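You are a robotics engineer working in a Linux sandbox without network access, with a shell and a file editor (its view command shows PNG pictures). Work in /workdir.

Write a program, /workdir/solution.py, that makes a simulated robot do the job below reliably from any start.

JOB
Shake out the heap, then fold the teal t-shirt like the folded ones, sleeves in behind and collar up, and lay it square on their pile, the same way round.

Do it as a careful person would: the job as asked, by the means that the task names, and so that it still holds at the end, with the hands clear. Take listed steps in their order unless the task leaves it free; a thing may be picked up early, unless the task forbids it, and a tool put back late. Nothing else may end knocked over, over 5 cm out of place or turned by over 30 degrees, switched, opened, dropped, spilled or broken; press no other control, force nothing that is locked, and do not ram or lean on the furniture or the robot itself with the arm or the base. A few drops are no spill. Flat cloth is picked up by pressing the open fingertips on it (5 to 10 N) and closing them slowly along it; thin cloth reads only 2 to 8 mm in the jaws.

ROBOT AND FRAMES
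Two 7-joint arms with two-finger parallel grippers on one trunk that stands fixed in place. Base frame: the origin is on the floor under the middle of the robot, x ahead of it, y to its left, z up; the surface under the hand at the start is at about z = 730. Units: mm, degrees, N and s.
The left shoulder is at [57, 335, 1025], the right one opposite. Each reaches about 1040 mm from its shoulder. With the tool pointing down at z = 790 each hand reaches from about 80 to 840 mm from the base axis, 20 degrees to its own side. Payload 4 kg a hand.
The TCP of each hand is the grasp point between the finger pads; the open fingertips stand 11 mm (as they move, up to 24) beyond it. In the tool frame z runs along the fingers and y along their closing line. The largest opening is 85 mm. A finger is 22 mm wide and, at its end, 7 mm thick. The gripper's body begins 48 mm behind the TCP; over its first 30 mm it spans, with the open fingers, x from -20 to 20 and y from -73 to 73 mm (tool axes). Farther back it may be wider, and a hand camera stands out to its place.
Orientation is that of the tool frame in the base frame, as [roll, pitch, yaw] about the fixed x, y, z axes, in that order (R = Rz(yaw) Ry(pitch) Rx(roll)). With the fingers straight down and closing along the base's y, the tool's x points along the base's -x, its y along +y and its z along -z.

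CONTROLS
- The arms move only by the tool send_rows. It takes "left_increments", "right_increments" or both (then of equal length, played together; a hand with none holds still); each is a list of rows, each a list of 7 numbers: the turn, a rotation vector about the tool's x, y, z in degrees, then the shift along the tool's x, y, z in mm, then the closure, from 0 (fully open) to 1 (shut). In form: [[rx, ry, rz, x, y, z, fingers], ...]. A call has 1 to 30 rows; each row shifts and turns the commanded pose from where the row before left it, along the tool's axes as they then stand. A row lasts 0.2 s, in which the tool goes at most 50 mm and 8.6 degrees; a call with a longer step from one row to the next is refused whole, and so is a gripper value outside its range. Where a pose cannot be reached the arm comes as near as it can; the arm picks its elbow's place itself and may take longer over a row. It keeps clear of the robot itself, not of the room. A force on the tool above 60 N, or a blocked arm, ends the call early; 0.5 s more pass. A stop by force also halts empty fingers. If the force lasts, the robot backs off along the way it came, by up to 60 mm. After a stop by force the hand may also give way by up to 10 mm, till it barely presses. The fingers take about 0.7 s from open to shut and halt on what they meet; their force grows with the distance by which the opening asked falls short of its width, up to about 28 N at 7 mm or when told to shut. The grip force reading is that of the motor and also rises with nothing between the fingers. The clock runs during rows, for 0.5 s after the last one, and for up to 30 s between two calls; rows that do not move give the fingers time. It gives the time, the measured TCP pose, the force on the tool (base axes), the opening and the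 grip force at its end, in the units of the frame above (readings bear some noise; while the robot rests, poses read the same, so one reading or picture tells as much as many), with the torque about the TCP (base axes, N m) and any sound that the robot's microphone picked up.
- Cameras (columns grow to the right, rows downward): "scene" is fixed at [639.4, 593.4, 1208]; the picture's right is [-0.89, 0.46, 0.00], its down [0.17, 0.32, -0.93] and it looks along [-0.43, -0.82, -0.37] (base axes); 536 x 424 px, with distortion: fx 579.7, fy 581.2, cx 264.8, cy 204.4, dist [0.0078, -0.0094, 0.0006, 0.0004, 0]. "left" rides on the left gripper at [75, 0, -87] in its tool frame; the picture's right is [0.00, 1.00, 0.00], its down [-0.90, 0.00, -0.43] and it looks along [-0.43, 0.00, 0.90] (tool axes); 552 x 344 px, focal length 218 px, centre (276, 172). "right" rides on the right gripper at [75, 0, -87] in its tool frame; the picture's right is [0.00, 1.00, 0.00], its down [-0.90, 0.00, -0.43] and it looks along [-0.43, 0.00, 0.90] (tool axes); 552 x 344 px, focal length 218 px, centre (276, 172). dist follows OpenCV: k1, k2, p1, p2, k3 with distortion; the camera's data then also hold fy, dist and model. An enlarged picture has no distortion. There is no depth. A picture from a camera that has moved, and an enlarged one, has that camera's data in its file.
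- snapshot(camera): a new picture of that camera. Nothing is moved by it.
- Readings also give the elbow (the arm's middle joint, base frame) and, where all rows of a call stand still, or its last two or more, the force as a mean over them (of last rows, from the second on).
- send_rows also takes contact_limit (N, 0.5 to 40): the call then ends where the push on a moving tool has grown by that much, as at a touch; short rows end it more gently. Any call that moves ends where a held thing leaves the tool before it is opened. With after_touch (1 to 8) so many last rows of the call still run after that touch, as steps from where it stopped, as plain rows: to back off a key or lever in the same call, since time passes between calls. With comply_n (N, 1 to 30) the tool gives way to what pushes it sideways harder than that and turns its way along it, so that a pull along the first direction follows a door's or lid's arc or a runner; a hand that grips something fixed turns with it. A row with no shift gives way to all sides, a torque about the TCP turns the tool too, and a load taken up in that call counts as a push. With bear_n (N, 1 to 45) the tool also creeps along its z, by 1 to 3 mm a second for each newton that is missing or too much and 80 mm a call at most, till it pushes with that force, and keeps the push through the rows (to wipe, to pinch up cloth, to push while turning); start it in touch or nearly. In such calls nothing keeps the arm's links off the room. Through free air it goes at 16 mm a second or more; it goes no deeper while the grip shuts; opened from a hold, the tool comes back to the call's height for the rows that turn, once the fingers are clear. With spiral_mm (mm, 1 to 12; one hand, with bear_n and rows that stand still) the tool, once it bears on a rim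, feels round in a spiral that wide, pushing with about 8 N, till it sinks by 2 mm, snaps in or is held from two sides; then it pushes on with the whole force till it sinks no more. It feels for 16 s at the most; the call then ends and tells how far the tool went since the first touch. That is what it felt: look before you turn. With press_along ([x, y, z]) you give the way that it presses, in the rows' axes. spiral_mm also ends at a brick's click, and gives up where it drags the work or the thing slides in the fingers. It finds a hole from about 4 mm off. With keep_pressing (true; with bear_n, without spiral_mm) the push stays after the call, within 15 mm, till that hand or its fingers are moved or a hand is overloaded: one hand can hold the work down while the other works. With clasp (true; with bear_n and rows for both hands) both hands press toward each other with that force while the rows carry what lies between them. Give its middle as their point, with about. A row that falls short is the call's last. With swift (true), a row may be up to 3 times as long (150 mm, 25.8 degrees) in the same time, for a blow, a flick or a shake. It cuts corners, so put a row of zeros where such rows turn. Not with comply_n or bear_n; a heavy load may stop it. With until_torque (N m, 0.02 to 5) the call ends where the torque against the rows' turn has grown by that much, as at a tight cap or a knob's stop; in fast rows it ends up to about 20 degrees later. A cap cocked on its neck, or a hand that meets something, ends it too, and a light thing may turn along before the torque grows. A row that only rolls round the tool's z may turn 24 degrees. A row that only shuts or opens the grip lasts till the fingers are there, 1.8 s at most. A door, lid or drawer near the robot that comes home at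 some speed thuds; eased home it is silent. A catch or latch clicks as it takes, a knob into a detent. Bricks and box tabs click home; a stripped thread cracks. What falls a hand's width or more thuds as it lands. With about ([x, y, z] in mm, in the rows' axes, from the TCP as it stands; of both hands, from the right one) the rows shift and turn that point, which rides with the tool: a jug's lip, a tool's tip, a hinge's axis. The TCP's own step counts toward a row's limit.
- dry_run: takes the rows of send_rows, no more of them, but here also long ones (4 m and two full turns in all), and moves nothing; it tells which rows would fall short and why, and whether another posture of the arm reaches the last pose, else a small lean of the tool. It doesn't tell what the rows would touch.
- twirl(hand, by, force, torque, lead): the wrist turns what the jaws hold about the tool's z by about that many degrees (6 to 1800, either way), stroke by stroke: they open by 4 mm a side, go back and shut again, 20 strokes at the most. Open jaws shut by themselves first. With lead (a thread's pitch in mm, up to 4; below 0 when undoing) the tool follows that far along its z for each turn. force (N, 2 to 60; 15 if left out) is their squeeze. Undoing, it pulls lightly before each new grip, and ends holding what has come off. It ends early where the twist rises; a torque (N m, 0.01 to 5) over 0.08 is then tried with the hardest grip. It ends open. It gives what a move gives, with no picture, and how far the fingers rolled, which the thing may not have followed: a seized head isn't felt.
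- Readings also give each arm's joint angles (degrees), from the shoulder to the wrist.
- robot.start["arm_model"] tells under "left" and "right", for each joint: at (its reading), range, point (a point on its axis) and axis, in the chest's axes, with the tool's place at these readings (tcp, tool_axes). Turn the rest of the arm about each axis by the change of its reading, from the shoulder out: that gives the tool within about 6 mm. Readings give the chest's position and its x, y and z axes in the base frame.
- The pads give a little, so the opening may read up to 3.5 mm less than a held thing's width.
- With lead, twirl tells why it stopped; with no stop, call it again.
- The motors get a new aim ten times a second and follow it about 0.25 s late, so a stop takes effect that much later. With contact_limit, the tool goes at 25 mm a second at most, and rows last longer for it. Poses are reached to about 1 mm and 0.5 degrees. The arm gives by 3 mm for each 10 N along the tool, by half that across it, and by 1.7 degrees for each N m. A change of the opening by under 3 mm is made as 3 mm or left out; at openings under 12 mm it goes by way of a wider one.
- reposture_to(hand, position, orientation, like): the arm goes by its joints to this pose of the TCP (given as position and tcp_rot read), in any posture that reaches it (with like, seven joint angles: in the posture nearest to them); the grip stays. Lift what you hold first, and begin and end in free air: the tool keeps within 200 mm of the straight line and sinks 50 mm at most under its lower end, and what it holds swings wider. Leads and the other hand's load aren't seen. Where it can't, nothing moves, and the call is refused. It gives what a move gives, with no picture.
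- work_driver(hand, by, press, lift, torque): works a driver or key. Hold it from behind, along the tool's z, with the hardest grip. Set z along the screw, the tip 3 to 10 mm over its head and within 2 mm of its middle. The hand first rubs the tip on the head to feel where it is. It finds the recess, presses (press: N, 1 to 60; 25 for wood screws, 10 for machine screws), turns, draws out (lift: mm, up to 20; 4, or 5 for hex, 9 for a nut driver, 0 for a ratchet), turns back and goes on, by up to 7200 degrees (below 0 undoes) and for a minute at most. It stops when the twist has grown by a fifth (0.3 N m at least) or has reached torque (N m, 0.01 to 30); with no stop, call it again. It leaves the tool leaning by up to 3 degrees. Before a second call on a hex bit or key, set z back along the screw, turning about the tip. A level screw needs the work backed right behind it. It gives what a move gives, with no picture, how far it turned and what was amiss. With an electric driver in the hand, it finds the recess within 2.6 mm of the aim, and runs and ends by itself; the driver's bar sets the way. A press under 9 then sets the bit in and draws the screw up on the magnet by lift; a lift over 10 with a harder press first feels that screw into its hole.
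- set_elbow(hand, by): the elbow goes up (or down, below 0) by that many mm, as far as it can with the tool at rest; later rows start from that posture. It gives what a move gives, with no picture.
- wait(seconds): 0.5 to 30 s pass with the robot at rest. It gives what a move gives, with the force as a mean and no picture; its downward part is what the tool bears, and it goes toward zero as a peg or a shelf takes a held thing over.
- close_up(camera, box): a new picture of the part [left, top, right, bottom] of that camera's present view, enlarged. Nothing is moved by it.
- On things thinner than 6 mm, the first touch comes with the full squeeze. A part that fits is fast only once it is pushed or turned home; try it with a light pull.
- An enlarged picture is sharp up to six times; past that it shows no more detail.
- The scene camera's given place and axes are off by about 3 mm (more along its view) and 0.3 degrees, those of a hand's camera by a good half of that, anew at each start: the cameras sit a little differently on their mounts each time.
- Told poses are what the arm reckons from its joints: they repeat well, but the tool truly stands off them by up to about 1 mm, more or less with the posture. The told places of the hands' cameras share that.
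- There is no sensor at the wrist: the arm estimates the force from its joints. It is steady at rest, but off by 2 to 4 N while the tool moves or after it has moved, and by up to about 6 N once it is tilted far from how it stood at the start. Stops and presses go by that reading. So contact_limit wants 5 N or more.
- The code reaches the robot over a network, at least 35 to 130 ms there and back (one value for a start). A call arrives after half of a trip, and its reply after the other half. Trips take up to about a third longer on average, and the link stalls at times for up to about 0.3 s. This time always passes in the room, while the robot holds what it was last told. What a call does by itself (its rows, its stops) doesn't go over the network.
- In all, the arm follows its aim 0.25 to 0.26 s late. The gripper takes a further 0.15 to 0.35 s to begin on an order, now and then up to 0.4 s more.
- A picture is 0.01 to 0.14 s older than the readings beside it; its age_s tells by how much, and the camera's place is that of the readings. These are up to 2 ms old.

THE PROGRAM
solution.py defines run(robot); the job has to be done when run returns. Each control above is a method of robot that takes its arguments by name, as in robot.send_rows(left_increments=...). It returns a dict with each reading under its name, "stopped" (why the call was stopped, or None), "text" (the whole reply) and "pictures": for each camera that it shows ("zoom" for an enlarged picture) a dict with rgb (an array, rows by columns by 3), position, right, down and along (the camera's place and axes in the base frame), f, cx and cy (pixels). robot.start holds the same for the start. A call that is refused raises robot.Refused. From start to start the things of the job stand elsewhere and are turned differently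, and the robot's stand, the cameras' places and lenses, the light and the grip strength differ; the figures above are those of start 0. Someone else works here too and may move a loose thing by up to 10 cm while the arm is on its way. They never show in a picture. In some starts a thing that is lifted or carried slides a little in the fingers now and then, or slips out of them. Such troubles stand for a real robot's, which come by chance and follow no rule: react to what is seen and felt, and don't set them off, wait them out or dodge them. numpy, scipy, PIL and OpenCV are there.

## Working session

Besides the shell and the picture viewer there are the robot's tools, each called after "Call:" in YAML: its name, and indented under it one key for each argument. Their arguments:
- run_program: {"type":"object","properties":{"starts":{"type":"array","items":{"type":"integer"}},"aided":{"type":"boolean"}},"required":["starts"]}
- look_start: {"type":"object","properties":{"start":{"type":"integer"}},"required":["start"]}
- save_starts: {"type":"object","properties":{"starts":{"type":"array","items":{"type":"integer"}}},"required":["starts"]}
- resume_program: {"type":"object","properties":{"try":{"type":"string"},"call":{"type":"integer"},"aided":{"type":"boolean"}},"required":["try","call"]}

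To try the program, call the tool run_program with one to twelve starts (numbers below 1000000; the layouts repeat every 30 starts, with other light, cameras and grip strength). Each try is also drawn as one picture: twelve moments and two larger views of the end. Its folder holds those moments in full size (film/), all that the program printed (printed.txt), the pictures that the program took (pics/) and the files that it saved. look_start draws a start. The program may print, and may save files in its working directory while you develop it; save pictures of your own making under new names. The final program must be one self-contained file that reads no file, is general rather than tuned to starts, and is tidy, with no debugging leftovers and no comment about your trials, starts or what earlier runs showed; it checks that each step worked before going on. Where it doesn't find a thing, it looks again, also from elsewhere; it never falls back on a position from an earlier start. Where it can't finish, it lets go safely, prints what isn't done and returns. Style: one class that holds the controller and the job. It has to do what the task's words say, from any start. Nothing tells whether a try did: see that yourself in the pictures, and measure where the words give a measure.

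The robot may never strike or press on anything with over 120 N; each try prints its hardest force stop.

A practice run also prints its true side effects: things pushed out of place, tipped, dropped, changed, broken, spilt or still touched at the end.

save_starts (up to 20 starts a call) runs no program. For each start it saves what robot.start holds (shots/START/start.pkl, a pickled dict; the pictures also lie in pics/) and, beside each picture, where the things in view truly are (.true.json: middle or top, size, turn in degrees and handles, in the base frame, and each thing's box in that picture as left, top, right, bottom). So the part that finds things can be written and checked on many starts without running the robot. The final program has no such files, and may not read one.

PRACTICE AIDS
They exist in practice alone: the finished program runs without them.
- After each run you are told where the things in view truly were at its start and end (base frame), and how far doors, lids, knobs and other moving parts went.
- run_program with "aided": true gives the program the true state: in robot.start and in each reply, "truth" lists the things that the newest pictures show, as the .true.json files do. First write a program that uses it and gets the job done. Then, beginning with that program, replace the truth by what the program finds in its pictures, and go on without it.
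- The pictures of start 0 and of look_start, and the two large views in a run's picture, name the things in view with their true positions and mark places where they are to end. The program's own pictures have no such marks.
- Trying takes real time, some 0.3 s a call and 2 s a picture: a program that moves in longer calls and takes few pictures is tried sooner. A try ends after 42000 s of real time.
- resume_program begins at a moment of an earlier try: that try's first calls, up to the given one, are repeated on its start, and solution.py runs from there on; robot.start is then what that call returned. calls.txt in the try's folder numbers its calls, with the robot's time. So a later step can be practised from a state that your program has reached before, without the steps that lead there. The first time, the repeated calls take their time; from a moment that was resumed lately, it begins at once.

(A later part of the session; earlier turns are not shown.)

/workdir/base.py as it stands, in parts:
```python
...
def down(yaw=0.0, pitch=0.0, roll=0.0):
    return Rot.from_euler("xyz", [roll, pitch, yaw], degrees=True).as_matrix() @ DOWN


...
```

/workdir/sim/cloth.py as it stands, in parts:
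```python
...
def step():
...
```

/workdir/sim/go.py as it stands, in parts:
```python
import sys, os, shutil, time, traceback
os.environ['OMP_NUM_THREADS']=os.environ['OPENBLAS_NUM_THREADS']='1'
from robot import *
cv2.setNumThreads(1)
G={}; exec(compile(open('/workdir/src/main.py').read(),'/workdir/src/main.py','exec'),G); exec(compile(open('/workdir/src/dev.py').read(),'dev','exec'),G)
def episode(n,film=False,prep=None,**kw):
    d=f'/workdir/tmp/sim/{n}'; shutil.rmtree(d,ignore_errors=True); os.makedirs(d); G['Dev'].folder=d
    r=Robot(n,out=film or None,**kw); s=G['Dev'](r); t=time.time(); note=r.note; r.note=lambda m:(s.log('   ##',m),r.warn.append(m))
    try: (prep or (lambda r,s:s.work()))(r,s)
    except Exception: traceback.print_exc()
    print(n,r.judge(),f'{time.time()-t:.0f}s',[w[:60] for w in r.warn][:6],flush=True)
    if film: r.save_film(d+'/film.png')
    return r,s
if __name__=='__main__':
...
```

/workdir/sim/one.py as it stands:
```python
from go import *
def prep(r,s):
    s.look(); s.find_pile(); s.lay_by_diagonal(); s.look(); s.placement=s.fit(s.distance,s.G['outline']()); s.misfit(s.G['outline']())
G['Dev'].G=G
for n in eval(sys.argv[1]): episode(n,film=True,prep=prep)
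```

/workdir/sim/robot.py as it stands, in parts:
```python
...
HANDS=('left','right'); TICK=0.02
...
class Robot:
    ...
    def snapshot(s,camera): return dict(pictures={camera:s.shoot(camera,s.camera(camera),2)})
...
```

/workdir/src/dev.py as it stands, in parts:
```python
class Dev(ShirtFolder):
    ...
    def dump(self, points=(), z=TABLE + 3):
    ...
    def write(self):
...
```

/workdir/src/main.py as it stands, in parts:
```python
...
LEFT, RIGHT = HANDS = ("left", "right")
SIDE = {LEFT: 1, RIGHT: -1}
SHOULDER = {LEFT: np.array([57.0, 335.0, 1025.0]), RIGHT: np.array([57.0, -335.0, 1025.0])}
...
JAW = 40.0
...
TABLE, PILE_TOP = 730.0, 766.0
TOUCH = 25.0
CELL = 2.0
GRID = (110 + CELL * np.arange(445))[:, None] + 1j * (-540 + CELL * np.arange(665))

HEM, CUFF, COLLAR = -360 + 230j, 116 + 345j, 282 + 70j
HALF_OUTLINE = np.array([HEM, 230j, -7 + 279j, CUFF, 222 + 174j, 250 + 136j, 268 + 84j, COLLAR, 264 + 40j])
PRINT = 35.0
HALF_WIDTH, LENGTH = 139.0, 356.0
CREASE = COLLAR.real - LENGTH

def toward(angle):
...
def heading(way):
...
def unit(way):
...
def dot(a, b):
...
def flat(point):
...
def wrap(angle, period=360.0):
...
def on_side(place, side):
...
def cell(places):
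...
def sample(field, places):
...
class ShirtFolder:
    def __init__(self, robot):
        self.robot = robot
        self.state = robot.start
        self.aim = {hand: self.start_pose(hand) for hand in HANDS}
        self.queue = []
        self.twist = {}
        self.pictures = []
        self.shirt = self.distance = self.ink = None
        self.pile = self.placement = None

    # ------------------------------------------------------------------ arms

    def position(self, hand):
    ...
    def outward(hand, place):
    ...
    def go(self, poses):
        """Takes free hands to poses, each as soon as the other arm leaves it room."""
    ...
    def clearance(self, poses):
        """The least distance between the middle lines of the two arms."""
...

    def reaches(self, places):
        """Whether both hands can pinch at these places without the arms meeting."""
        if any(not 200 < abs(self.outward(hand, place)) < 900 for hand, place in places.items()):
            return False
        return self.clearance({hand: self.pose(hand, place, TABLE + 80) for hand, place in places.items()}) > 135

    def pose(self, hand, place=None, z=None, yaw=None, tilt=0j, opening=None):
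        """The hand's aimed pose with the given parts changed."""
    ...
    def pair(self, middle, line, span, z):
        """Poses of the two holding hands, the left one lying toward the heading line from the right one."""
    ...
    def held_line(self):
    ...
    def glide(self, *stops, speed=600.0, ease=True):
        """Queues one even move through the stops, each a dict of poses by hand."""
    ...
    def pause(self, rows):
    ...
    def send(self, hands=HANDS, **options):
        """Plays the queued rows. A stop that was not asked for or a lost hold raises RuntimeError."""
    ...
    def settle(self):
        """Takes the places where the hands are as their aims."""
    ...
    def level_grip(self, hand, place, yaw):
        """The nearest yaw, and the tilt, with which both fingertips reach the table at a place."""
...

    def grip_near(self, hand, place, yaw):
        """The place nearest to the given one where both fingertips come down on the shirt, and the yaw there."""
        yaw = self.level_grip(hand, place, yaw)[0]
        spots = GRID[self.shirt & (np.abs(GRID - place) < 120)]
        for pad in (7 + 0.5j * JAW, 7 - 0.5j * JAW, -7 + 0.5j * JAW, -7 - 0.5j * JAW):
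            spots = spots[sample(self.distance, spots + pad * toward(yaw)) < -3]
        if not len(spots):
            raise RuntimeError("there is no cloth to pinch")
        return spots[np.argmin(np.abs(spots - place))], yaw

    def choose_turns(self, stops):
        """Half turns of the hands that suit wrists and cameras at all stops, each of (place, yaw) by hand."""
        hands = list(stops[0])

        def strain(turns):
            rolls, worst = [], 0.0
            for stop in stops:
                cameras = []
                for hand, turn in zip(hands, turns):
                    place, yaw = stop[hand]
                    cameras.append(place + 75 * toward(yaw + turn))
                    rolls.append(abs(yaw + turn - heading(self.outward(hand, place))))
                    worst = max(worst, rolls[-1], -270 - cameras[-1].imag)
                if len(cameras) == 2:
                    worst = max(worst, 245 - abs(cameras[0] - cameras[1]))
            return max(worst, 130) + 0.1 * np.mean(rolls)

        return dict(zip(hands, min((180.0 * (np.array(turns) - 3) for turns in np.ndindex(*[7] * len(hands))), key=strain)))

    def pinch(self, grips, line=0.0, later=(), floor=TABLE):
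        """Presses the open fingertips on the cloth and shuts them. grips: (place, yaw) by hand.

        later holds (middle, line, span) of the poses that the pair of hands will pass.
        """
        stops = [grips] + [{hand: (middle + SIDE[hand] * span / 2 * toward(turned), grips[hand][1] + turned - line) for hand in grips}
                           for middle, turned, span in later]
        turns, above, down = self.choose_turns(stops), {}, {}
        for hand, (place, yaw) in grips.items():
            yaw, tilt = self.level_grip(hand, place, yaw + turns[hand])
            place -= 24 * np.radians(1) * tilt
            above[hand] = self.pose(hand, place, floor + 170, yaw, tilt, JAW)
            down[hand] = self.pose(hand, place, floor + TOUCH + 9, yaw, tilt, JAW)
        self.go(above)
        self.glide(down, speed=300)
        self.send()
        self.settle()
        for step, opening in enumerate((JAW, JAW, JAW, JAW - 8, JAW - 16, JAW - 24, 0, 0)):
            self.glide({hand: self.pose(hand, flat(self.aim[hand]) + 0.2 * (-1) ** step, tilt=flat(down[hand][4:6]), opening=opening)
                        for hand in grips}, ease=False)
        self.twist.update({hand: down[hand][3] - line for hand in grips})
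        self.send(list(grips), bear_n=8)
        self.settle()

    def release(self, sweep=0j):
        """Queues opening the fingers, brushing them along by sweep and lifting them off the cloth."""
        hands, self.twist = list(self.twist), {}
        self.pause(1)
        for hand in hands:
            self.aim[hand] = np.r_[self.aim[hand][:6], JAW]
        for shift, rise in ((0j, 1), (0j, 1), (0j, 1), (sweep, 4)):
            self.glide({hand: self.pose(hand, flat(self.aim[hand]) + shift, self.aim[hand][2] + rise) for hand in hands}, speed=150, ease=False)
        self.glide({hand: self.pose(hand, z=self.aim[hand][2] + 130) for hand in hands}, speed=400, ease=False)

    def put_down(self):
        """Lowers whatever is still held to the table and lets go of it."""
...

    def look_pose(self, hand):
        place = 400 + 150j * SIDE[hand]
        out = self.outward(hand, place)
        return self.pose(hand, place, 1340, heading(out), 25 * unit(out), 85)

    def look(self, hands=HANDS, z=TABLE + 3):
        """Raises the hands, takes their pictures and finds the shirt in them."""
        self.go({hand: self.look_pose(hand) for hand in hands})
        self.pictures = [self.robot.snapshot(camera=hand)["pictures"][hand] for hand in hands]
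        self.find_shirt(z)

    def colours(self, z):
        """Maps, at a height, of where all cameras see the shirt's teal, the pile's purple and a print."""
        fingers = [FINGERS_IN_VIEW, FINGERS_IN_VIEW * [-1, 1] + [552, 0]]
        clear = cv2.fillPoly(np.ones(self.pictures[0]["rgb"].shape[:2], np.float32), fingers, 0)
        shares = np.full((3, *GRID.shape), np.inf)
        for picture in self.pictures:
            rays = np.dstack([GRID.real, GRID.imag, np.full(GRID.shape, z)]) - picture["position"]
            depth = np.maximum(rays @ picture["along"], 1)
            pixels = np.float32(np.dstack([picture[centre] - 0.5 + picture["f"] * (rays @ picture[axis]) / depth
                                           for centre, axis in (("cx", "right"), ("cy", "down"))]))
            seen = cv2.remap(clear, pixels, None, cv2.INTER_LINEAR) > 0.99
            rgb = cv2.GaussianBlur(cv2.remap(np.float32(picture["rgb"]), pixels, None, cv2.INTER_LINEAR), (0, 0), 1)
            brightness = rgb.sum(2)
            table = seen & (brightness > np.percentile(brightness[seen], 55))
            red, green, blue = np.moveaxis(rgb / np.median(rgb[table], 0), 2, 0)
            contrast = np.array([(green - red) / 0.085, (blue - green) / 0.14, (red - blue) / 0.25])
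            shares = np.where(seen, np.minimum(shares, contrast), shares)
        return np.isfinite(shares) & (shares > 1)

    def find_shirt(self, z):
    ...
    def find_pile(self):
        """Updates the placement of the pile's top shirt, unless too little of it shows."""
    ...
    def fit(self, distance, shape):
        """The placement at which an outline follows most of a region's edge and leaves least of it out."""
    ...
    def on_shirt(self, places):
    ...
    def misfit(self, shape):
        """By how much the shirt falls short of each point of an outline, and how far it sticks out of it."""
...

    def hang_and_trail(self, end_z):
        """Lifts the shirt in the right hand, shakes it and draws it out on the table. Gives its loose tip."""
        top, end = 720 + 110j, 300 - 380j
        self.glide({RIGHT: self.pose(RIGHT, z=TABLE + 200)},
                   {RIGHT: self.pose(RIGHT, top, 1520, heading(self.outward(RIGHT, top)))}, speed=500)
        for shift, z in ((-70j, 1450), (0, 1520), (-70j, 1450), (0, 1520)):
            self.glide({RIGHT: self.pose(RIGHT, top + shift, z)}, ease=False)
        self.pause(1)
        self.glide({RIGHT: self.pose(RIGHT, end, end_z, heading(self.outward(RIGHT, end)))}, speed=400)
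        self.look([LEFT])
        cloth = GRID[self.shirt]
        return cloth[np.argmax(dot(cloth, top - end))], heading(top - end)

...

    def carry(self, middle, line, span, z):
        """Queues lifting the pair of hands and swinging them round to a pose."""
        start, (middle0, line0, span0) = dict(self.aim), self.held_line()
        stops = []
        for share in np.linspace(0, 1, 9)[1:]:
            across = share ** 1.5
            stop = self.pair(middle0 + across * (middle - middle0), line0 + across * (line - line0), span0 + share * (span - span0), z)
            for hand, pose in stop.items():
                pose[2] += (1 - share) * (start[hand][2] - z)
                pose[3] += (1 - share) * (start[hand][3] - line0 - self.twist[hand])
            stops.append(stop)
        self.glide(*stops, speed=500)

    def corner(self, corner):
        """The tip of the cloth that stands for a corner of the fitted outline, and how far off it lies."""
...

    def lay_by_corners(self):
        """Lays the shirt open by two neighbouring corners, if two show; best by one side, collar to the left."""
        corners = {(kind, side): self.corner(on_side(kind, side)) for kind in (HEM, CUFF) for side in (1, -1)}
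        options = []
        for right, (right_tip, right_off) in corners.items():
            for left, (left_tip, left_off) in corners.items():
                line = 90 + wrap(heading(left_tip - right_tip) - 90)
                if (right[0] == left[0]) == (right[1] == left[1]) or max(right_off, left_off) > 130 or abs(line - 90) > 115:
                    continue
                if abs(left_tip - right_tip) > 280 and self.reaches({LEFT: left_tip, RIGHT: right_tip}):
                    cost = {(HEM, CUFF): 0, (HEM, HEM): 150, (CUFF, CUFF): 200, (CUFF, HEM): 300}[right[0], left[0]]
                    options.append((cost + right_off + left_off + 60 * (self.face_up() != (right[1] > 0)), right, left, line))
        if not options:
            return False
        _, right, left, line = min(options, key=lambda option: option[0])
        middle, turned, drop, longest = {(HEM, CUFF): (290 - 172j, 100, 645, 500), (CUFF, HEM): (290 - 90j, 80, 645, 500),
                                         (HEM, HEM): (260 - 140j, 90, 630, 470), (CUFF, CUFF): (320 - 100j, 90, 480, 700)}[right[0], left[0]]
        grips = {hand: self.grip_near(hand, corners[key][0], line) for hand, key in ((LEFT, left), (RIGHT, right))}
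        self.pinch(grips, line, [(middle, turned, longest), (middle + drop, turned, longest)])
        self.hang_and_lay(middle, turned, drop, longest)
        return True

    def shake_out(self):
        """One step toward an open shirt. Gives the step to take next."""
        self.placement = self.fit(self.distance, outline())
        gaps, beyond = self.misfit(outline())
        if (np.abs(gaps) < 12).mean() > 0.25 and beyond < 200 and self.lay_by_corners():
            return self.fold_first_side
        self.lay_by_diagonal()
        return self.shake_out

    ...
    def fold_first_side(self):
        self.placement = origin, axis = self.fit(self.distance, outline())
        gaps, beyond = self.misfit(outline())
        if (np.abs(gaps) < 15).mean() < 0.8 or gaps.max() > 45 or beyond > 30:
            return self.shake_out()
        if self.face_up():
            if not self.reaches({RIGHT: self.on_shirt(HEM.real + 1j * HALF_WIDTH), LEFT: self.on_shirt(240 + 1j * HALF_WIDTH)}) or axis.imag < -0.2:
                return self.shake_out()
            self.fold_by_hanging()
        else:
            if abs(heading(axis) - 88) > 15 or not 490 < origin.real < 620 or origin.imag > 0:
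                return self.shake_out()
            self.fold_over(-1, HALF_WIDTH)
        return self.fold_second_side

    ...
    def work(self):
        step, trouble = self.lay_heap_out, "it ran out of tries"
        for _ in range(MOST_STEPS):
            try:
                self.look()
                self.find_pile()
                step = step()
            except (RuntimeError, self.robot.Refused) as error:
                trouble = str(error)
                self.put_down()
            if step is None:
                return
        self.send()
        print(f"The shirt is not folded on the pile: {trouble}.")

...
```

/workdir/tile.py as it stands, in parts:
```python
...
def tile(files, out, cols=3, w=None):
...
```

View /workdir/tmp/a.png

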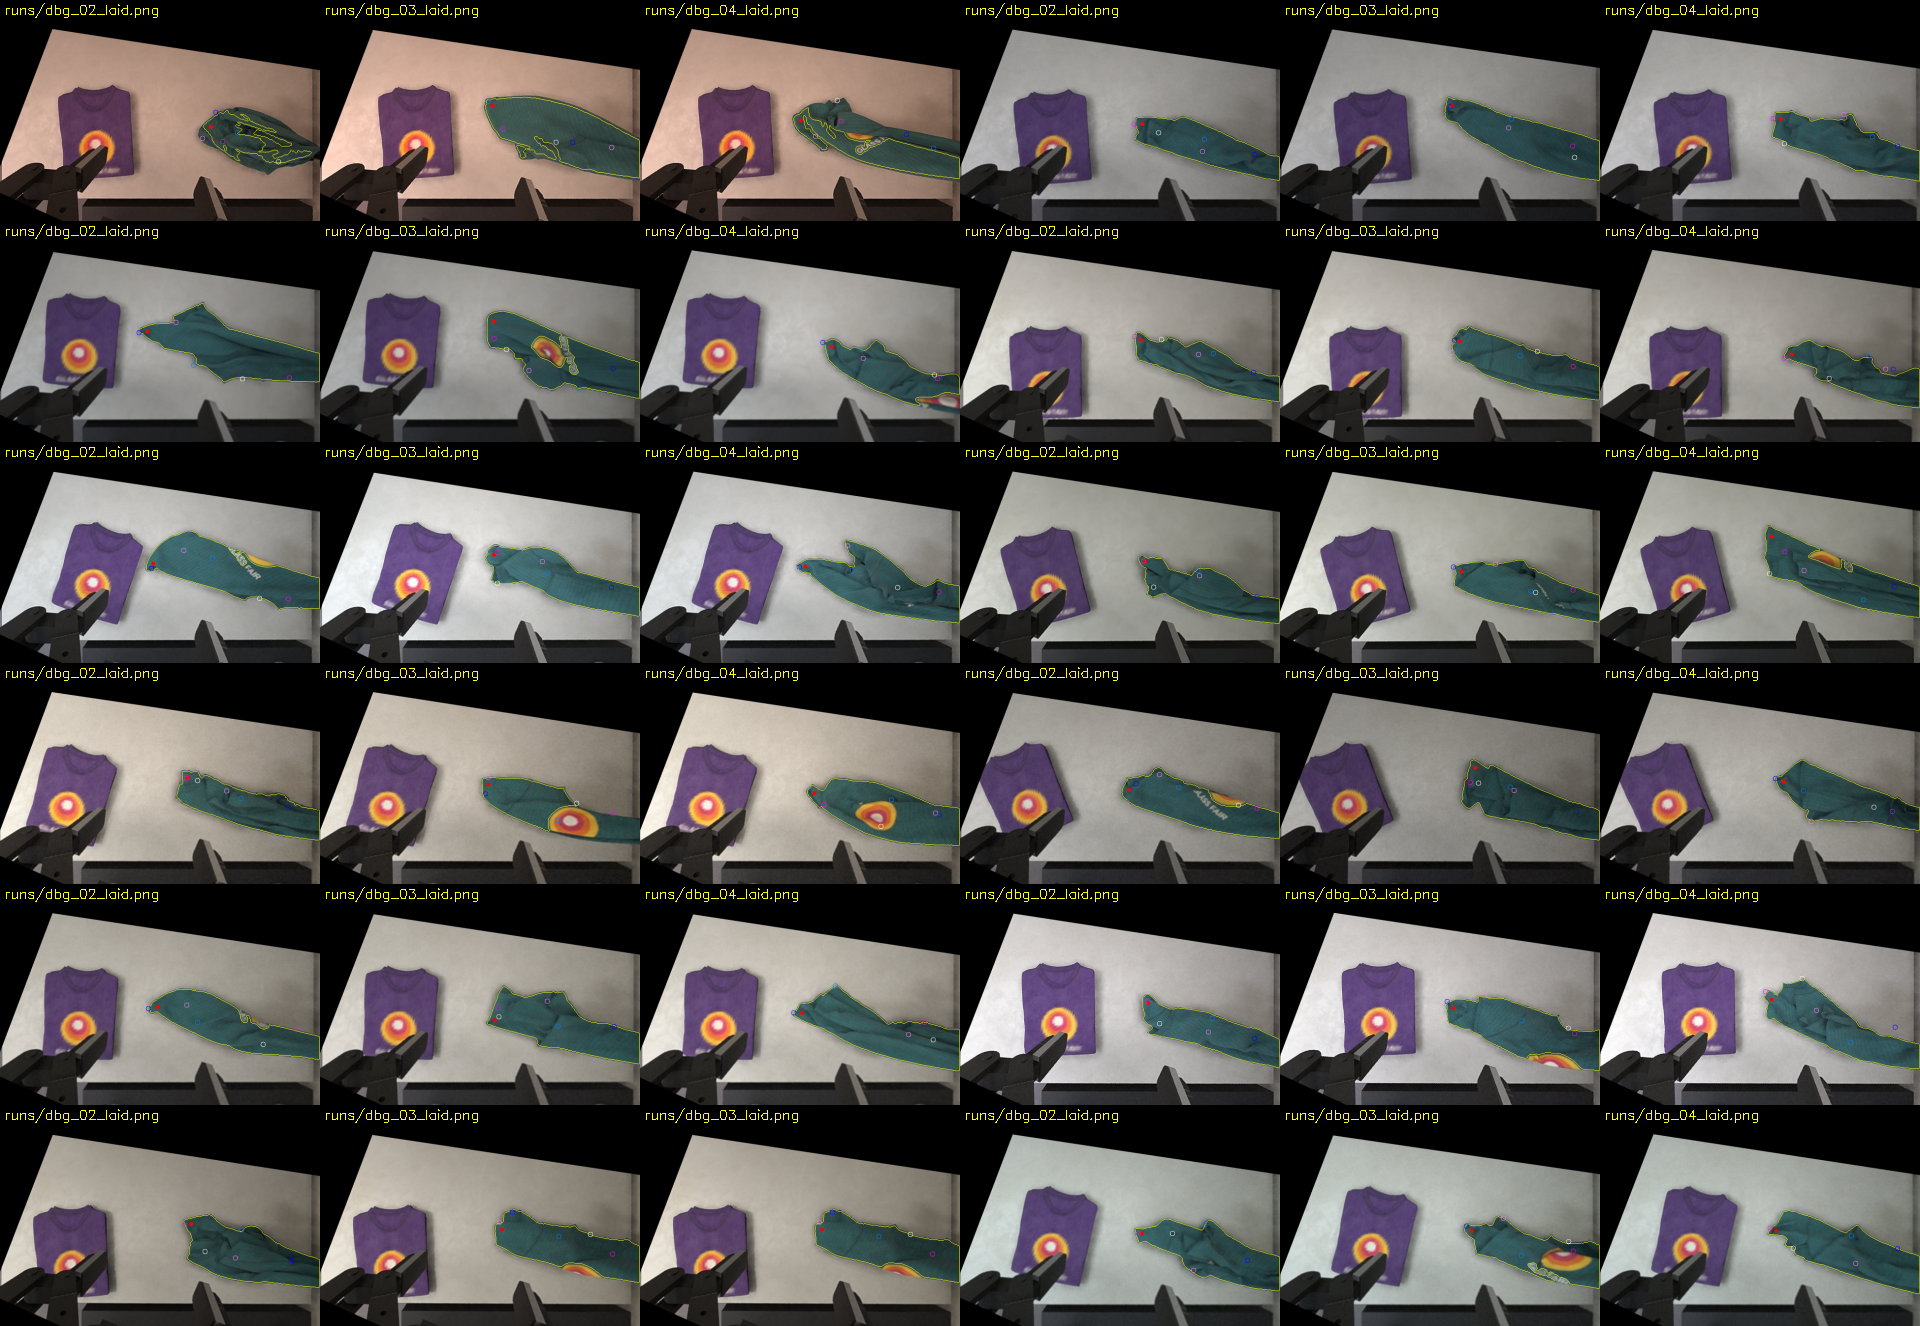

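```bash
cd /workdir; cat tmp/o0; grep -n "def " runs/006_start0/solution.py | tr '\n' ' ' | cut -c1-1500; echo; awk '/^class T|^def run/{f=1} f' runs/006_start0/solution.py | cut -c1-210 | head -120
```

```text
      (right took uv [(-160, 0), (-160, 40), (-120, 40)] )
      (right took uv [(-240, -320), (-200, -360), (120, -360), (160, -360), (160, -320)] )
      (left took uv [(-240, 160), (-200, 200), (-160, 200), (-120, 200), (-120, 240)] )
0 {'ok': False, 'edges': [-51.0, -108.0, -656.0, -347.0], 'neck': [-99.0, -316.0], 'up': 0.47, 'top': 0.4, 'wob': 88, 'zmax': 793, 't': 81, 'awake': 38, 'calls': 19} 52s []
16:    def __init__(self, robot): 27:    def log(self, *a): 35:    def note(self, r): 41:    def position(self, hand): 44:    def rotation(self, hand): 48:    def azimuth(hand, p): 51:    def read_pose(self, hand): 60:    def least_lean(hand, p): 71:    def frame(self, hand, pose): 77:    def pose(self, hand, p=None, yaw=None, lean=0.0, side=0.0, grip=None): 88:    def play(self, samples, **options): 108:    def sample(self, paths, speed, least=1): 129:    def move(self, speed=500.0, least=1, options=None, tag='', **paths): 139:    def picture(self, camera): 145:    def project(pic, points): 152:    def teal(rgb): 156:    def on_plane(self, pic, image, z, border=0.0): 161:    def free_view(): 167:    def silhouette(self, pics, z): 183:    def dump(self, name, pic, mask, points=(), z=TABLE + 5): 199:    def closing_yaw(self, hand, p, direction): 206:    def pinch(self, hand, p, direction, width, force, clear=120): 224:    def job(self): 290:def run(robot): 

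def run(robot):
    Exp(robot).job()
```

```bash
cd /workdir; cut -c1-230 runs/006_start0/printed.txt | head -70; ps aux | grep one.py | head -3
```

```text
variant 0 85
[    10 c   3.5] move  | l [419.5, 180.0, 1200.5] F[-1.7, 1.0, -2.8] w85.1 g0.1 r [420.2, -180.4, 1200.4] F[0.9, 0.1, 0.9] w85.1 g0.0 
   truth heap [[540.0, 15.0, 733.0], [436.0, -11.0, 732.0], [527.0, 133.0, 742.0], [515.0, -52.0, 731.0]] [337.0, 39.0, 734.0] 0.12
[    19 c   6.5] move  | l [471.5, 518.8, 1080.1] F[-0.9, 4.2, -2.3] w85.1 g0.2 r [420.4, -180.4, 1200.0] F[0.9, 0.3, -0.1] w85.1 g0.1 
[    70 c   8.9] move above | l [472.1, 518.4, 1080.1] F[0.3, 2.9, -0.2] w85.1 g0.1 r [366.5, 68.1, 780.7] F[-0.6, 0.6, 2.6] w85.1 g0.6 
[   234 c  10.1] move near | l [471.9, 518.3, 1080.2] F[0.4, 2.9, -0.3] w85.1 g0.0 r [370.1, 65.6, 756.9] F[-0.8, -3.9, 14.5] w86.9 g2.5 
[   410 c  11.6] pressed | l [472.0, 518.3, 1080.2] F[0.1, 3.0, -0.2] w85.1 g0.0 r [369.4, 65.9, 758.9] F[-0.7, -2.6, 9.4] w86.9 g2.0 
[  1827 c  25.4] closed | l [472.0, 518.3, 1080.2] F[0.3, 2.9, -0.2] w85.1 g0.1 r [370.6, 67.3, 769.2] F[1.0, 0.7, 8.0] w6.4 g9.5 
[  2108 c  29.7] move lift | l [469.3, 521.2, 1078.8] F[-0.1, 3.2, -0.8] w85.1 g0.0 r [543.4, 107.0, 1635.1] F[0.9, -0.7, -1.4] w4.4 g4.9 
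[  2248 c  32.4] shaken | l [469.5, 521.3, 1078.6] F[-0.7, 3.2, -1.1] w85.1 g0.0 r [539.9, 110.4, 1640.1] F[0.2, 0.3, -1.1] w4.4 g4.9 
   truth hang {'name': 'teal t-shirt', 'centre': [558.0, 123.0, 1473.0], 'corners': [[453.0, 69.0, 1520.0], [621.0, 51.0, 1493.0], [620.0, 162.0, 1390.0], [487.0, 194.0, 1476.0]], 'top_z': 1665.0, 'own_corners': [[534.0, 185.0, 13
length 410.0
[  2504 c  37.7] move lay | l [450.2, 229.3, 1148.9] F[-0.1, 2.7, -0.6] w85.1 g0.0 r [382.8, -387.8, 827.4] F[0.9, 0.7, 1.1] w4.4 g4.5 
   truth laid [[542.0, -78.0, 751.0], [458.0, -166.0, 754.0], [423.0, -106.0, 768.0], [437.0, -23.0, 744.0]] [341.0, -331.0, 774.0] 0.2
[  2583 c  39.6] move release | l [468.6, 521.6, 1080.5] F[-0.1, 2.4, -1.6] w85.1 g0.0 r [381.0, -389.6, 830.0] F[0.6, -0.4, -0.9] w60.1 g0.1 
[  2675 c  42.0] move above | l [469.3, 520.1, 1079.9] F[-0.7, 2.5, -1.2] w85.1 g0.1 r [483.2, -57.6, 779.8] F[0.0, -0.1, 1.3] w85.1 g0.1 
[  2727 c  43.2] move near | l [469.2, 520.3, 1079.9] F[-0.6, 2.6, -1.3] w85.1 g0.2 r [482.0, -58.0, 751.8] F[1.8, -0.2, 1.2] w85.1 g0.1 
[  2812 c  44.7] pressed | l [469.2, 520.3, 1079.9] F[-0.7, 2.6, -1.3] w85.1 g0.0 r [482.6, -58.2, 745.5] F[0.5, 0.6, 3.8] w85.1 g0.2 
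[  3343 c  53.5] closed | l [469.1, 520.3, 1080.0] F[-0.8, 2.6, -1.2] w85.1 g0.1 r [482.0, -57.6, 758.3] F[-1.4, -0.1, 8.4] w6.8 g13.1 
[  3543 c  57.1] move lift | l [470.5, 519.7, 1079.6] F[-0.4, 2.6, -0.5] w85.1 g0.0 r [543.8, 110.5, 1635.9] F[0.9, -1.0, -1.1] w5.3 g27.5 
[  3654 c  59.8] shaken | l [470.0, 520.1, 1079.8] F[-0.7, 3.7, -0.8] w85.1 g0.1 r [539.9, 110.9, 1639.5] F[-0.9, -0.9, -0.9] w5.3 g27.4 
   truth hang {'name': 'teal t-shirt', 'centre': [561.0, 172.0, 1271.0], 'corners': [[464.0, 180.0, 1174.0], [567.0, 74.0, 1090.0], [629.0, 100.0, 1030.0], [611.0, 304.0, 1046.0]], 'top_z': 1670.0, 'own_corners': [[469.0, 155.0, 1
length 712.0
[  3884 c  65.3] move lay | l [450.2, 230.3, 1150.6] F[-0.2, 1.0, -1.7] w85.1 g0.0 r [378.8, -390.1, 992.2] F[0.3, 0.1, -0.5] w4.4 g28.0 
   truth laid [[419.0, -228.0, 731.0], [586.0, 117.0, 732.0], [475.0, 56.0, 731.0], [399.0, -385.0, 946.0]] [420.0, -159.0, 752.0] 0.31
[  3968 c  67.9] move release | l [470.5, 518.4, 1080.5] F[-0.9, 1.4, -1.0] w85.1 g0.0 r [378.3, -390.5, 991.8] F[1.6, -0.4, 0.5] w60.1 g0.0 
[  3973 c  70.5] move above | l [470.4, 518.4, 1080.5] F[-1.0, 1.6, -1.3] w85.1 g0.1 r [569.1, 100.2, 780.6] F[0.4, -0.6, 0.3] w84.5 g0.1 
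[  4060 c  72.5] move near | l [470.5, 518.3, 1080.5] F[-1.0, 1.7, -1.3] w85.1 g0.0 r [570.1, 98.6, 751.8] F[1.0, -1.2, 0.5] w84.5 g0.1 
[  4115 c  74.0] pressed | l [470.4, 518.3, 1080.6] F[-1.1, 1.7, -1.3] w85.1 g0.0 r [570.6, 99.6, 743.2] F[-0.2, -0.3, 5.3] w85.1 g2.0 
[  4360 c  79.4] closed | l [470.3, 518.3, 1080.6] F[-1.3, 1.7, -1.1] w85.1 g0.0 r [569.8, 101.1, 757.0] F[-1.5, 0.5, 7.1] w4.0 g27.5 
[  4502 c  83.4] move lift | l [469.6, 521.9, 1079.2] F[-0.1, 0.8, -1.1] w85.1 g0.1 r [542.9, 113.8, 1631.9] F[-0.5, -1.7, 1.1] w4.0 g27.5 
[  4609 c  86.8] shaken | l [469.8, 521.5, 1079.6] F[0.4, 0.8, -1.7] w85.1 g0.0 r [540.1, 109.7, 1641.3] F[-0.8, -0.2, -0.7] w4.0 g27.3 
   truth hang {'name': 'teal t-shirt', 'centre': [552.0, 110.0, 1217.0], 'corners': [[450.0, 96.0, 891.0], [571.0, -17.0, 1186.0], [639.0, 101.0, 1220.0], [549.0, 219.0, 1115.0]], 'top_z': 1670.0, 'own_corners': [[636.0, 114.0, 12
length 750.0
[  4782 c  91.8] move lay | l [451.1, 229.9, 1149.5] F[-0.6, 2.0, -0.5] w85.1 g0.1 r [381.9, -389.4, 1028.6] F[1.8, 0.6, -0.6] w4.0 g27.7 
   truth laid [[453.0, -284.0, 743.0], [397.0, -393.0, 1011.0], [506.0, -17.0, 741.0], [445.0, 87.0, 735.0]] [591.0, -2.0, 738.0] 0.26
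[  4888 c  94.6] move above | l [508.7, 146.1, 779.8] F[1.0, -2.1, 0.1] w85.1 g0.0 r [381.9, -389.5, 1028.5] F[0.8, 0.1, -0.7] w4.0 g27.9 
[  4935 c  95.9] move near | l [508.8, 147.8, 751.6] F[2.0, -0.2, 0.7] w85.1 g0.1 r [381.9, -389.5, 1028.4] F[0.7, -0.2, -0.7] w4.0 g27.7 
[  4996 c  97.3] pressed | l [510.4, 147.5, 743.1] F[-0.6, -0.4, 6.4] w85.6 g0.6 r [381.8, -389.5, 1028.5] F[1.2, 0.7, -0.1] w4.0 g27.9 
[  5409 c 106.7] closed | l [511.6, 145.7, 757.0] F[0.7, 0.2, 7.6] w6.8 g11.3 r [381.8, -389.5, 1028.5] F[0.1, -0.8, -1.2] w4.0 g27.5 
[  5514 c 110.7] move both up | l [562.0, 318.6, 1345.5] F[-1.6, -0.3, -1.6] w6.4 g10.0 r [559.8, -338.7, 1350.4] F[1.1, 1.1, -0.3] w4.0 g27.2 
[  5597 c 114.5] move stretch | l [561.6, 314.0, 1345.1] F[-1.2, -2.5, -2.0] w6.8 g11.3 r [560.1, -401.9, 1349.4] F[1.7, 4.3, -1.2] w4.0 g27.7 stopped in row 6 (right hand): the force on the tool changed by as much as was asked; t
     !! stopped in row 6 (right hand): the force on the tool changed by as much as was asked; the commanded pose now lies on the row's line, as far along as the tool got
   truth span 715.914485116763 {'name': 'teal t-shirt', 'centre': [572.0, -1.0, 1232.0], 'corners': [[542.0, 319.0, 1342.0], [537.0, -401.0, 1338.0], [592.0, -402.0, 1350.0], [590.0, 316.0, 1321.0]], 'top_z': 1363.0, 'own_corners'
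[  5780 c 121.9] move lay both | l [262.4, 305.5, 831.3] F[-0.7, -2.3, -0.9] w6.8 g11.0 r [262.6, -400.0, 827.8] F[1.6, 3.8, -1.1] w4.0 g27.4 
[  5807 c 123.0] move open | l [261.4, 306.6, 831.2] F[0.7, 0.1, 0.2] w44.9 g0.0 r [260.4, -396.3, 829.8] F[0.4, -0.4, 0.4] w44.9 g0.0 
     !! left hand out of reach, approached as far as the arm can: row 2 (row 2: joint 4 at its end (1 is at the shoulder); short by 4.0 mm and 0.0 degrees)
[  5843 c 125.7] move  | l [479.7, 149.3, 1329.9] F[0.5, 1.8, -2.2] w83.6 g0.2 r [479.7, -150.1, 1330.0] F[-0.3, -2.1, 0.5] w82.7 g0.1 
   truth diag [[487.0, -132.0, 732.0], [236.0, -395.0, 731.0], [576.0, -89.0, 734.0], [265.0, 241.0, 747.0]] [394.0, 241.0, 734.0] 0.5
agent     3160  0.0  0.0   4320  2692 ?        S    20:10   0:00 grep one.py
```

```bash
cd /workdir; python3 - <<'EOF'
p='src/main.py'; t=open(p).read()
def rep(a,b,n=1):
    global t
    assert t.count(a)>=1,a
    t=t.replace(a,b)
def between(a,b,new):
    global t
    i=t.index(a); j=t.index(b,i); t=t[:i]+new+t[j:]
rep("TOUCH = 25.0\n","TOUCH = 25.0\nNEAREST, RIGHTMOST, REACH = 215.0, -418.0, 905.0\n")
between("    def reaches(self, places):","    def pose(self",'''    def within_reach(self, hand, places):
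        """Where a hand can pinch without its wrist meeting the side wall or its own foot."""
        out = np.abs(self.outward(hand, places))
        wrist = self.outward(hand, places).imag * np.maximum(280 / out, 1) + SHOULDER[hand][1]
        return (200 < out) & (out < REACH) & (np.real(places) > NEAREST) & (wrist > RIGHTMOST)

    def room_for_both(self, places):
        return self.clearance({hand: self.pose(hand, place, TABLE + 80) for hand, place in places.items()}) > 140

''')
between("    def grip_near(self","    def choose_turns",'''    def off_pile(self, places):
        """How far outside the pile's edges places lie, below zero on it."""
        places = (places - self.pile[0]) / self.pile[1] - CREASE - LENGTH / 2
        return np.maximum(np.abs(np.real(places)) - LENGTH / 2, np.abs(np.imag(places)) - HALF_WIDTH)

    def floor(self, place, margin=0.0):
        return PILE_TOP if self.off_pile(place) < margin else TABLE

    def grip_near(self, hand, place, yaw, radius=120):
        """The place nearest to the given one where both fingertips come down on the shirt, and the yaw there."""
        yaw = self.level_grip(hand, place, yaw)[0]
        spots = GRID[self.shirt & (np.abs(GRID - place) < radius)]
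        spots = spots[self.within_reach(hand, spots) & (np.abs(self.off_pile(spots) - 12) > 32)]
        for pad in (7 + 0.5j * JAW, 7 - 0.5j * JAW, -7 + 0.5j * JAW, -7 - 0.5j * JAW):
            spots = spots[sample(self.distance, spots + pad * toward(yaw)) < -3 - 5 * self.mishaps]
        if not len(spots):
            raise RuntimeError("there is no cloth to pinch")
        return spots[np.argmin(np.abs(spots - place))], yaw

''')
rep("    def pinch(self, grips, line=0.0, later=(), floor=TABLE):","    def pinch(self, grips, line=0.0, later=()):")
rep("""            place -= 24 * np.radians(1) * tilt
            above[hand] = self.pose(hand, place, floor + 170, yaw, tilt, JAW)
            down[hand] = self.pose(hand, place, floor + TOUCH + 9, yaw, tilt, JAW)
""","""            place -= TOUCH * np.radians(1) * tilt
            above[hand] = self.pose(hand, place, TABLE + 190, yaw, tilt, JAW)
            down[hand] = self.pose(hand, place, self.floor(place) + TOUCH + 9, yaw, tilt, JAW)
""")
rep("""        self.go(above)
        self.glide(down, speed=300)
        self.send()
        self.settle()
""","""        self.go(above)
        self.glide(down, speed=300)
        self.send()
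        if any(np.linalg.norm(self.position(hand)[:2] - down[hand][:2]) > 12 for hand in grips):
            raise RuntimeError("the cloth is out of reach")
        self.settle()
""")
between("    def look_pose(self","    def colours(",'''    def look_pose(self, hand):
        place = 410 + 175j * SIDE[hand]
        out = self.outward(hand, place)
        return self.pose(hand, place, 1340, heading(out), 25 * unit(out))

    def set_fingers(self, hands, opening):
        self.aim = {**self.aim, **{hand: np.r_[self.aim[hand][:6], opening] for hand in hands}}
        self.pause(2)

    def look(self, hands=HANDS, z=TABLE + 3):
        """Raises the hands, takes their pictures and finds the shirt in them."""
        self.go({hand: self.look_pose(hand) for hand in hands})
        if any(self.aim[hand][6] < 85 for hand in hands):
            self.set_fingers(hands, 85)
            self.send()
        self.pictures = [self.robot.snapshot(camera=hand)["pictures"][hand] for hand in hands]
        self.find_shirt(z)

''')
rep("""        self.pause(1)
        for hand in hands:
            self.aim[hand] = np.r_[self.aim[hand][:6], JAW]
        for shift, rise in ((0j, 1), (0j, 1), (0j, 1), (sweep, 4)):
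""","""        self.set_fingers(hands, JAW)
        for shift, rise in ((0j, 1), (0j, 1), (sweep, 4)):
""")
rep("        self.pile = self.placement = None\n","        self.pile = self.placement = None\n        self.mishaps = 0\n")
between("    def hang_and_trail(","    def carry(",'''    def hang_and_trail(self, height):
        """Lifts the shirt in the right hand, shakes it and draws it out on the table, up to a height of the hand.

        Gives its loose tip, the heading in which that points and the length from the hand to it.
        """
        top, end = 680 + 130j, 330 - 390j
        self.glide({RIGHT: self.pose(RIGHT, z=TABLE + 200)},
                   {RIGHT: self.pose(RIGHT, top, 1540, heading(self.outward(RIGHT, top)))}, speed=550)
        for shift, z in ((-40j, 1450), (0, 1540), (-40j, 1450), (0, 1540)):
            self.glide({RIGHT: self.pose(RIGHT, top + shift, z)}, ease=False)
        self.pause(2)
        self.glide({RIGHT: self.pose(RIGHT, end, TABLE + height, heading(self.outward(RIGHT, end)))}, speed=400)
        self.look([LEFT])
        cloth = GRID[self.shirt]
        tip = cloth[np.argmax(dot(cloth, top - end))]
        return tip, heading(top - end), abs(tip - end) + 0.55 * (height - TOUCH)

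    def lay_by_diagonal(self):
        """Hangs the shirt from its lowest tip till it hangs from corner to corner, and lays it down by these."""
        middle = GRID[self.shirt].mean()
        cloth = GRID[self.shirt & (self.distance < -12) & self.within_reach(RIGHT, GRID) & (self.off_pile(GRID) > 45)]
        tip = cloth[np.argmax(np.abs(cloth - middle))] if len(cloth) else middle
        self.pinch({RIGHT: self.grip_near(RIGHT, tip, heading(middle - tip), 400)})
        tip, way, length = self.hang_and_trail(110)
        for _ in range(4):
            self.release()
            self.pinch({RIGHT: self.grip_near(RIGHT, tip, way)})
            tip, way, length = self.hang_and_trail(230)
            if length > 640:
                break
        self.pinch({LEFT: self.grip_near(LEFT, tip, way)}, way, [(450 + 0j, 100, 700)])
        self.twist[RIGHT] = self.aim[RIGHT][3] - way
        self.hang_and_lay(400 - 405j, 100, 440, length - 60, 800)

    def hang_and_lay(self, end, line, drop, slack, longest):
        """Lifts the shirt in both hands, pulls it taut, shakes it and lays it down toward the robot.

        The right hand ends at end. The cloth hangs by drop and becomes taut between two spans.
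        """
        away, top = toward(line - 90), TABLE + TOUCH + drop + 15
        start = end + longest / 2 * toward(line) + away * min(drop + 20, 600)
        self.carry(start - 90 * away, line, slack, top)
        self.send()
        self.settle()
        self.glide(self.pair(start - 90 * away, line, longest, top), speed=50, ease=False)
        self.send(contact_limit=6)
        span = self.held_line()[2]
        for back, dip in ((180, 50), (70, 0), (180, 50)):
            self.glide(self.pair(start - back * away, line, span, top - dip), ease=False)
        self.glide(self.pair(start, line, span, top), speed=450, ease=False)
        self.pause(1)
        middle = end + span / 2 * toward(line)
        stops = [self.pair(middle + back * away, line, span, TABLE + TOUCH + rise) for back, rise in ((30, 28), (0, 12))]
        for stop in stops:
            stop[LEFT][2] += self.floor(flat(stops[1][LEFT]), 60) - TABLE
        self.glide(*stops, speed=400)
        self.release()

''')
between("    def lay_by_corners(","    def shake_out(",'''    def corner_grip(self, hand, corner, line):
        """The grip at a corner and how far it lies from where the outline has that corner."""
        tip, off = self.corner(corner)
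        place, yaw = self.grip_near(hand, tip, line)
        return (place, yaw), off + abs(place - tip)

    def lay_by_corners(self):
        """Lays the shirt open by two neighbouring corners, if two show; best by one side, collar to the left."""
        options = []
        for right, left, rank in HOLDS:
            for side in (1, -1):
                corners = {RIGHT: on_side(right, side), LEFT: on_side(left, -side if left == right else side)}
                line = 90 + wrap(heading(self.corner(corners[LEFT])[0] - self.corner(corners[RIGHT])[0]) - 90)
                try:
                    grips, offs = zip(*(self.corner_grip(hand, corners[hand], line) for hand in HANDS))
                except RuntimeError:
                    continue
                places = {hand: grip[0] for hand, grip in zip(HANDS, grips)}
                if max(offs) < 160 and abs(line - 90) < 110 and abs(places[LEFT] - places[RIGHT]) > 280 and self.room_for_both(places):
                    options.append((rank + sum(offs), right, left, line, dict(zip(HANDS, grips))))
        if not options:
            return False
        _, right, left, line, grips = min(options, key=lambda option: option[0])
        end, turned, drop, longest = {(HEM, CUFF): (335 - 408j, 101, 645, 510), (CUFF, HEM): (260 - 260j, 80, 645, 510),
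                                      (HEM, HEM): (260 - 360j, 90, 630, 480), (CUFF, CUFF): (320 - 408j, 90, 480, 710)}[right, left]
        middle = end + longest / 2 * toward(turned)
        self.pinch(grips, line, [(middle, turned, longest), (middle + drop, turned, longest)])
        self.hang_and_lay(end, turned, drop, min(self.held_line()[2], longest - 60), longest)
        return True

''')
rep("PRINT = 35.0\n","PRINT = 35.0\nHOLDS = ((HEM, CUFF, 0), (HEM, HEM, 150), (CUFF, CUFF, 200), (CUFF, HEM, 300))\n")
rep("""            if not self.reaches({RIGHT: self.on_shirt(HEM.real + 1j * HALF_WIDTH), LEFT: self.on_shirt(240 + 1j * HALF_WIDTH)}) or axis.imag < -0.2:
""","""            if not self.room_for_both({RIGHT: self.on_shirt(HEM.real + 1j * HALF_WIDTH), LEFT: self.on_shirt(240 + 1j * HALF_WIDTH)}) or axis.imag < -0.2:
""")
rep("""                step = step()
            except (RuntimeError, self.robot.Refused) as error:
                trouble = str(error)
                self.put_down()
""","""                step, self.mishaps = step(), 0
            except (RuntimeError, self.robot.Refused) as error:
                trouble, self.mishaps = str(error), self.mishaps + 1
                self.put_down()
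                if self.mishaps > 2:
                    step, self.mishaps = self.lay_heap_out, 1
""")
open(p,'w').write(t)
p='sim/go.py'; t=open(p).read()
rep("    try: (prep","""    def few(f):
        def call(*a):
            keep,r.layers=r.layers,top
            try: return f(*a)
            finally: r.layers=keep
        return call
    s.lay_by_diagonal=few(s.lay_by_diagonal); s.lay_by_corners=few(s.lay_by_corners)
    try: (prep""")
rep("def episode(n,film=False,prep=None,**kw):","def episode(n,film=False,prep=None,top=1,**kw):")
open(p,'w').write(t)
p='src/dev.py'; t=open(p).read()
between("    def grip_near(self","    def dump(",'''    def pinch(self, grips, *a):
        for hand, (place, yaw) in grips.items():
            for pad in (0.5j * JAW, -0.5j * JAW):
                ends = [tuple(int(v) for v in cell(place + (pad + e) * toward(yaw))[::-1]) for e in (11, -11)]
                cv2.line(self.image, *ends, (0, 0, 255) if hand == RIGHT else (255, 80, 0), 2)
        self.write()
        super().pinch(grips, *a)

''')
open(p,'w').write(t)
EOF
cd sim; cat > one.py <<'EOF'
from go import *
def prep(r,s):
    s.look(); s.find_pile(); s.lay_by_diagonal(); s.look(); s.shake_out(); s.look(); s.placement=s.fit(s.distance,G['outline']()); s.misfit(G['outline']())
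for n in eval(sys.argv[1]): episode(n,film=True,prep=prep)
EOF
python3 one.py "[0,2,4]" > ../tmp/o0 2>&1 & python3 one.py "[1,3,5]" > ../tmp/o1 2>&1; wait; cat ../tmp/o0 ../tmp/o1 | cut -c1-330; cd ..; cat > tmp/sh.py <<'EOF'
import sys,glob,cv2,numpy as np
sys.path.insert(0,'/workdir')
from tile import tile
# sh.py pattern ids cols [first:last]
pat,ids,cols=sys.argv[1],eval(sys.argv[2]),int(sys.argv[3]); sl=sys.argv[4] if len(sys.argv)>4 else f'-{cols}:'
ims=[]
for n in ids:
    fs=eval(f"sorted(glob.glob(pat%n+'/dbg_*.png'))[{sl}]")
    row=[]
    for f in fs:
        im=cv2.imread(f)[20:-25,20:]; im=cv2.resize(im,None,fx=min(1,1900/cols/im.shape[1]),fy=min(1,1900/cols/im.shape[1]),interpolation=cv2.INTER_AREA); cv2.putText(im,f'{n}:{f[-6:-4]}',(3,14),0,.5,(0,255,255),1); row.append(im)
    ims+=row+([row[0]*0]*(-len(row)%cols) if row and len(sys.argv)<6 else [])
tile(ims,'/workdir/tmp/a.png',cols)
EOF
python3 tmp/sh.py tmp/sim/%d "range(6)" 6
```

```text
      (right took uv [(-160, 40), (-160, 80), (-120, 40)] )
      (right took uv [(200, -360), (200, -320), (240, -320), (240, -280)] )
      (right took uv [(-200, 160), (-160, 200), (-160, 240)] )
      (right took uv [(120, -360), (160, -360)] )
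      (left took uv [(-360, 120), (-320, 120), (-280, 120)] )
      (right took uv [(80, -360), (120, -360), (120, -320), (160, -320)] )
      (right took uv [(-320, 80), (-320, 120)] )
      (right took uv [(200, -360), (200, -320), (240, -320)] )
      (left took uv [(-360, 120), (-320, 80), (-320, 120), (-280, 120), (-280, 160)] )
0 {'ok': False, 'edges': [-59.0, -206.0, -626.0, -269.0], 'neck': [-79.0, -333.0], 'up': 0.45, 'top': 0.19, 'wob': 96, 'zmax': 799, 't': 201, 'awake': 105, 'calls': 53} 121s []
      (right took uv [(120, -360), (160, -360), (160, -320), (200, -320)] )
      (right took uv [(-80, 240), (-80, 280), (-40, 280), (40, 240), (40, 280)] )
      (right took uv [(-120, -360), (-80, -360)] )
      (left took uv [(80, 280), (120, 200), (120, 240), (120, 280), (160, 200), (160, 240)] )
      (left took uv [(-360, 120), (-320, 80), (-320, 120)] )
      (right took uv [(-240, -320), (-200, -360), (-200, -320), (-160, -320)] )
2 {'ok': False, 'edges': [-94.0, 221.0, -748.0, -376.0], 'neck': [45.0, -284.0], 'up': 1.0, 'top': 1.0, 'wob': 60, 'zmax': 747, 't': 136, 'awake': 49, 'calls': 35} 26s []
      (right took uv [(-240, -240), (-200, -280), (-200, -240), (-160, -280)] )
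      (right took uv [(320, 80), (320, 120)] )
      (left took uv [(-240, -320), (-240, -240), (-200, -360), (-200, -320), (-200, -240), (-160, -360)] )
      (left took uv [(-320, 80), (-320, 120)] )
      (right took uv [(320, 80), (320, 120)] )
4 {'ok': False, 'edges': [43.0, 174.0, -735.0, -345.0], 'neck': [-4.0, -553.0], 'up': 0.08, 'top': 0.54, 'wob': 42, 'zmax': 771, 't': 118, 'awake': 42, 'calls': 30} 24s []
Traceback (most recent call last):
  File "/workdir/sim/go.py", line 16, in episode
    try: (prep or (lambda r,s:s.work()))(r,s)
         ~~~~~~~~~~~~~~~~~~~~~~~~~~~~~~~^^^^^
  File "/workdir/sim/one.py", line 3, in prep
    s.look(); s.find_pile(); s.lay_by_diagonal(); s.look(); s.shake_out(); s.look(); s.placement=s.fit(s.distance,G['outline']()); s.misfit(G['outline']())
                             ~~~~~~~~~~~~~~~~~^^
  File "/workdir/sim/go.py", line 12, in call
    try: return f(*a)
                ~^^^^
  File "dev", line 36, in call
  File "/workdir/src/main.py", line 505, in lay_by_diagonal
    self.pinch({LEFT: self.grip_near(LEFT, tip, way)}, way, [(450 + 0j, 100, 700)])
    ~~~~~~~~~~^^^^^^^^^^^^^^^^^^^^^^^^^^^^^^^^^^^^^^^^^^^^^^^^^^^^^^^^^^^^^^^^^^^^^
  File "dev", line 36, in call
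  File "dev", line 67, in pinch
  File "/workdir/src/main.py", line 344, in pinch
    self.send(list(grips), bear_n=8)
    ~~~~~~~~~^^^^^^^^^^^^^^^^^^^^^^^
  File "dev", line 45, in send
  File "/workdir/src/main.py", line 262, in send
    self.check_hold()
    ~~~~~~~~~~~~~~~^^
  File "/workdir/src/main.py", line 271, in check_hold
    raise RuntimeError(f"the {hand} hand is empty")
RuntimeError: the left hand is empty
      (right took uv [(200, -360), (200, -320)] )
      (right took uv [(-360, 120), (-320, 80), (-320, 120)] )
1 {'ok': False, 'edges': [-2.0, 54.0, -667.0, -457.0], 'neck': [7.0, -664.0], 'up': -0.38, 'top': 0.75, 'wob': 0, 'zmax': 952, 't': 55, 'awake': 20, 'calls': 14} 13s []
      (right took uv [(-200, 120), (-200, 160), (-160, 160), (-160, 200), (-160, 240)] )
      (right took uv [(200, -360), (200, -320), (240, -320)] )
      (right took uv [(-280, 120), (-280, 160), (-240, 160), (-240, 200), (-200, 200)] )
      (right took uv [(200, -360), (200, -320), (240, -320)] )
      (left took uv [(-360, 120), (-320, 80), (-320, 120), (-280, 120), (-280, 160), (-240, 160)] )
      (left took uv [(320, 80), (320, 120)] )
      (right took uv [(160, -360), (160, -320), (200, -360), (200, -320), (200, -280)] )
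3 {'ok': False, 'edges': [-11.0, 282.0, -689.0, -407.0], 'neck': [132.0, -322.0], 'up': -1.0, 'top': 1.0, 'wob': 28, 'zmax': 788, 't': 155, 'awake': 61, 'calls': 40} 36s []
      (right took uv [(-240, -320), (-200, -360), (-200, -320), (-160, -320)] )
      (right took uv [(320, 80), (320, 120), (360, 120)] )
      (left took uv [(-240, -320), (-200, -360), (-200, -320), (-200, -280), (-160, -360), (-160, -320)] )
      (left took uv [(-320, 120), (-280, 120), (-280, 160)] )
      (right took uv [(280, 120), (280, 160), (320, 80), (320, 120)] )
5 {'ok': False, 'edges': [58.0, 293.0, -703.0, -306.0], 'neck': [71.0, -490.0], 'up': 0.07, 'top': 0.45, 'wob': 90, 'zmax': 761, 't': 118, 'awake': 41, 'calls': 30} 24s ['SELF left finger right fore -45 at [ 410.  175. 1340.] [332.']
```

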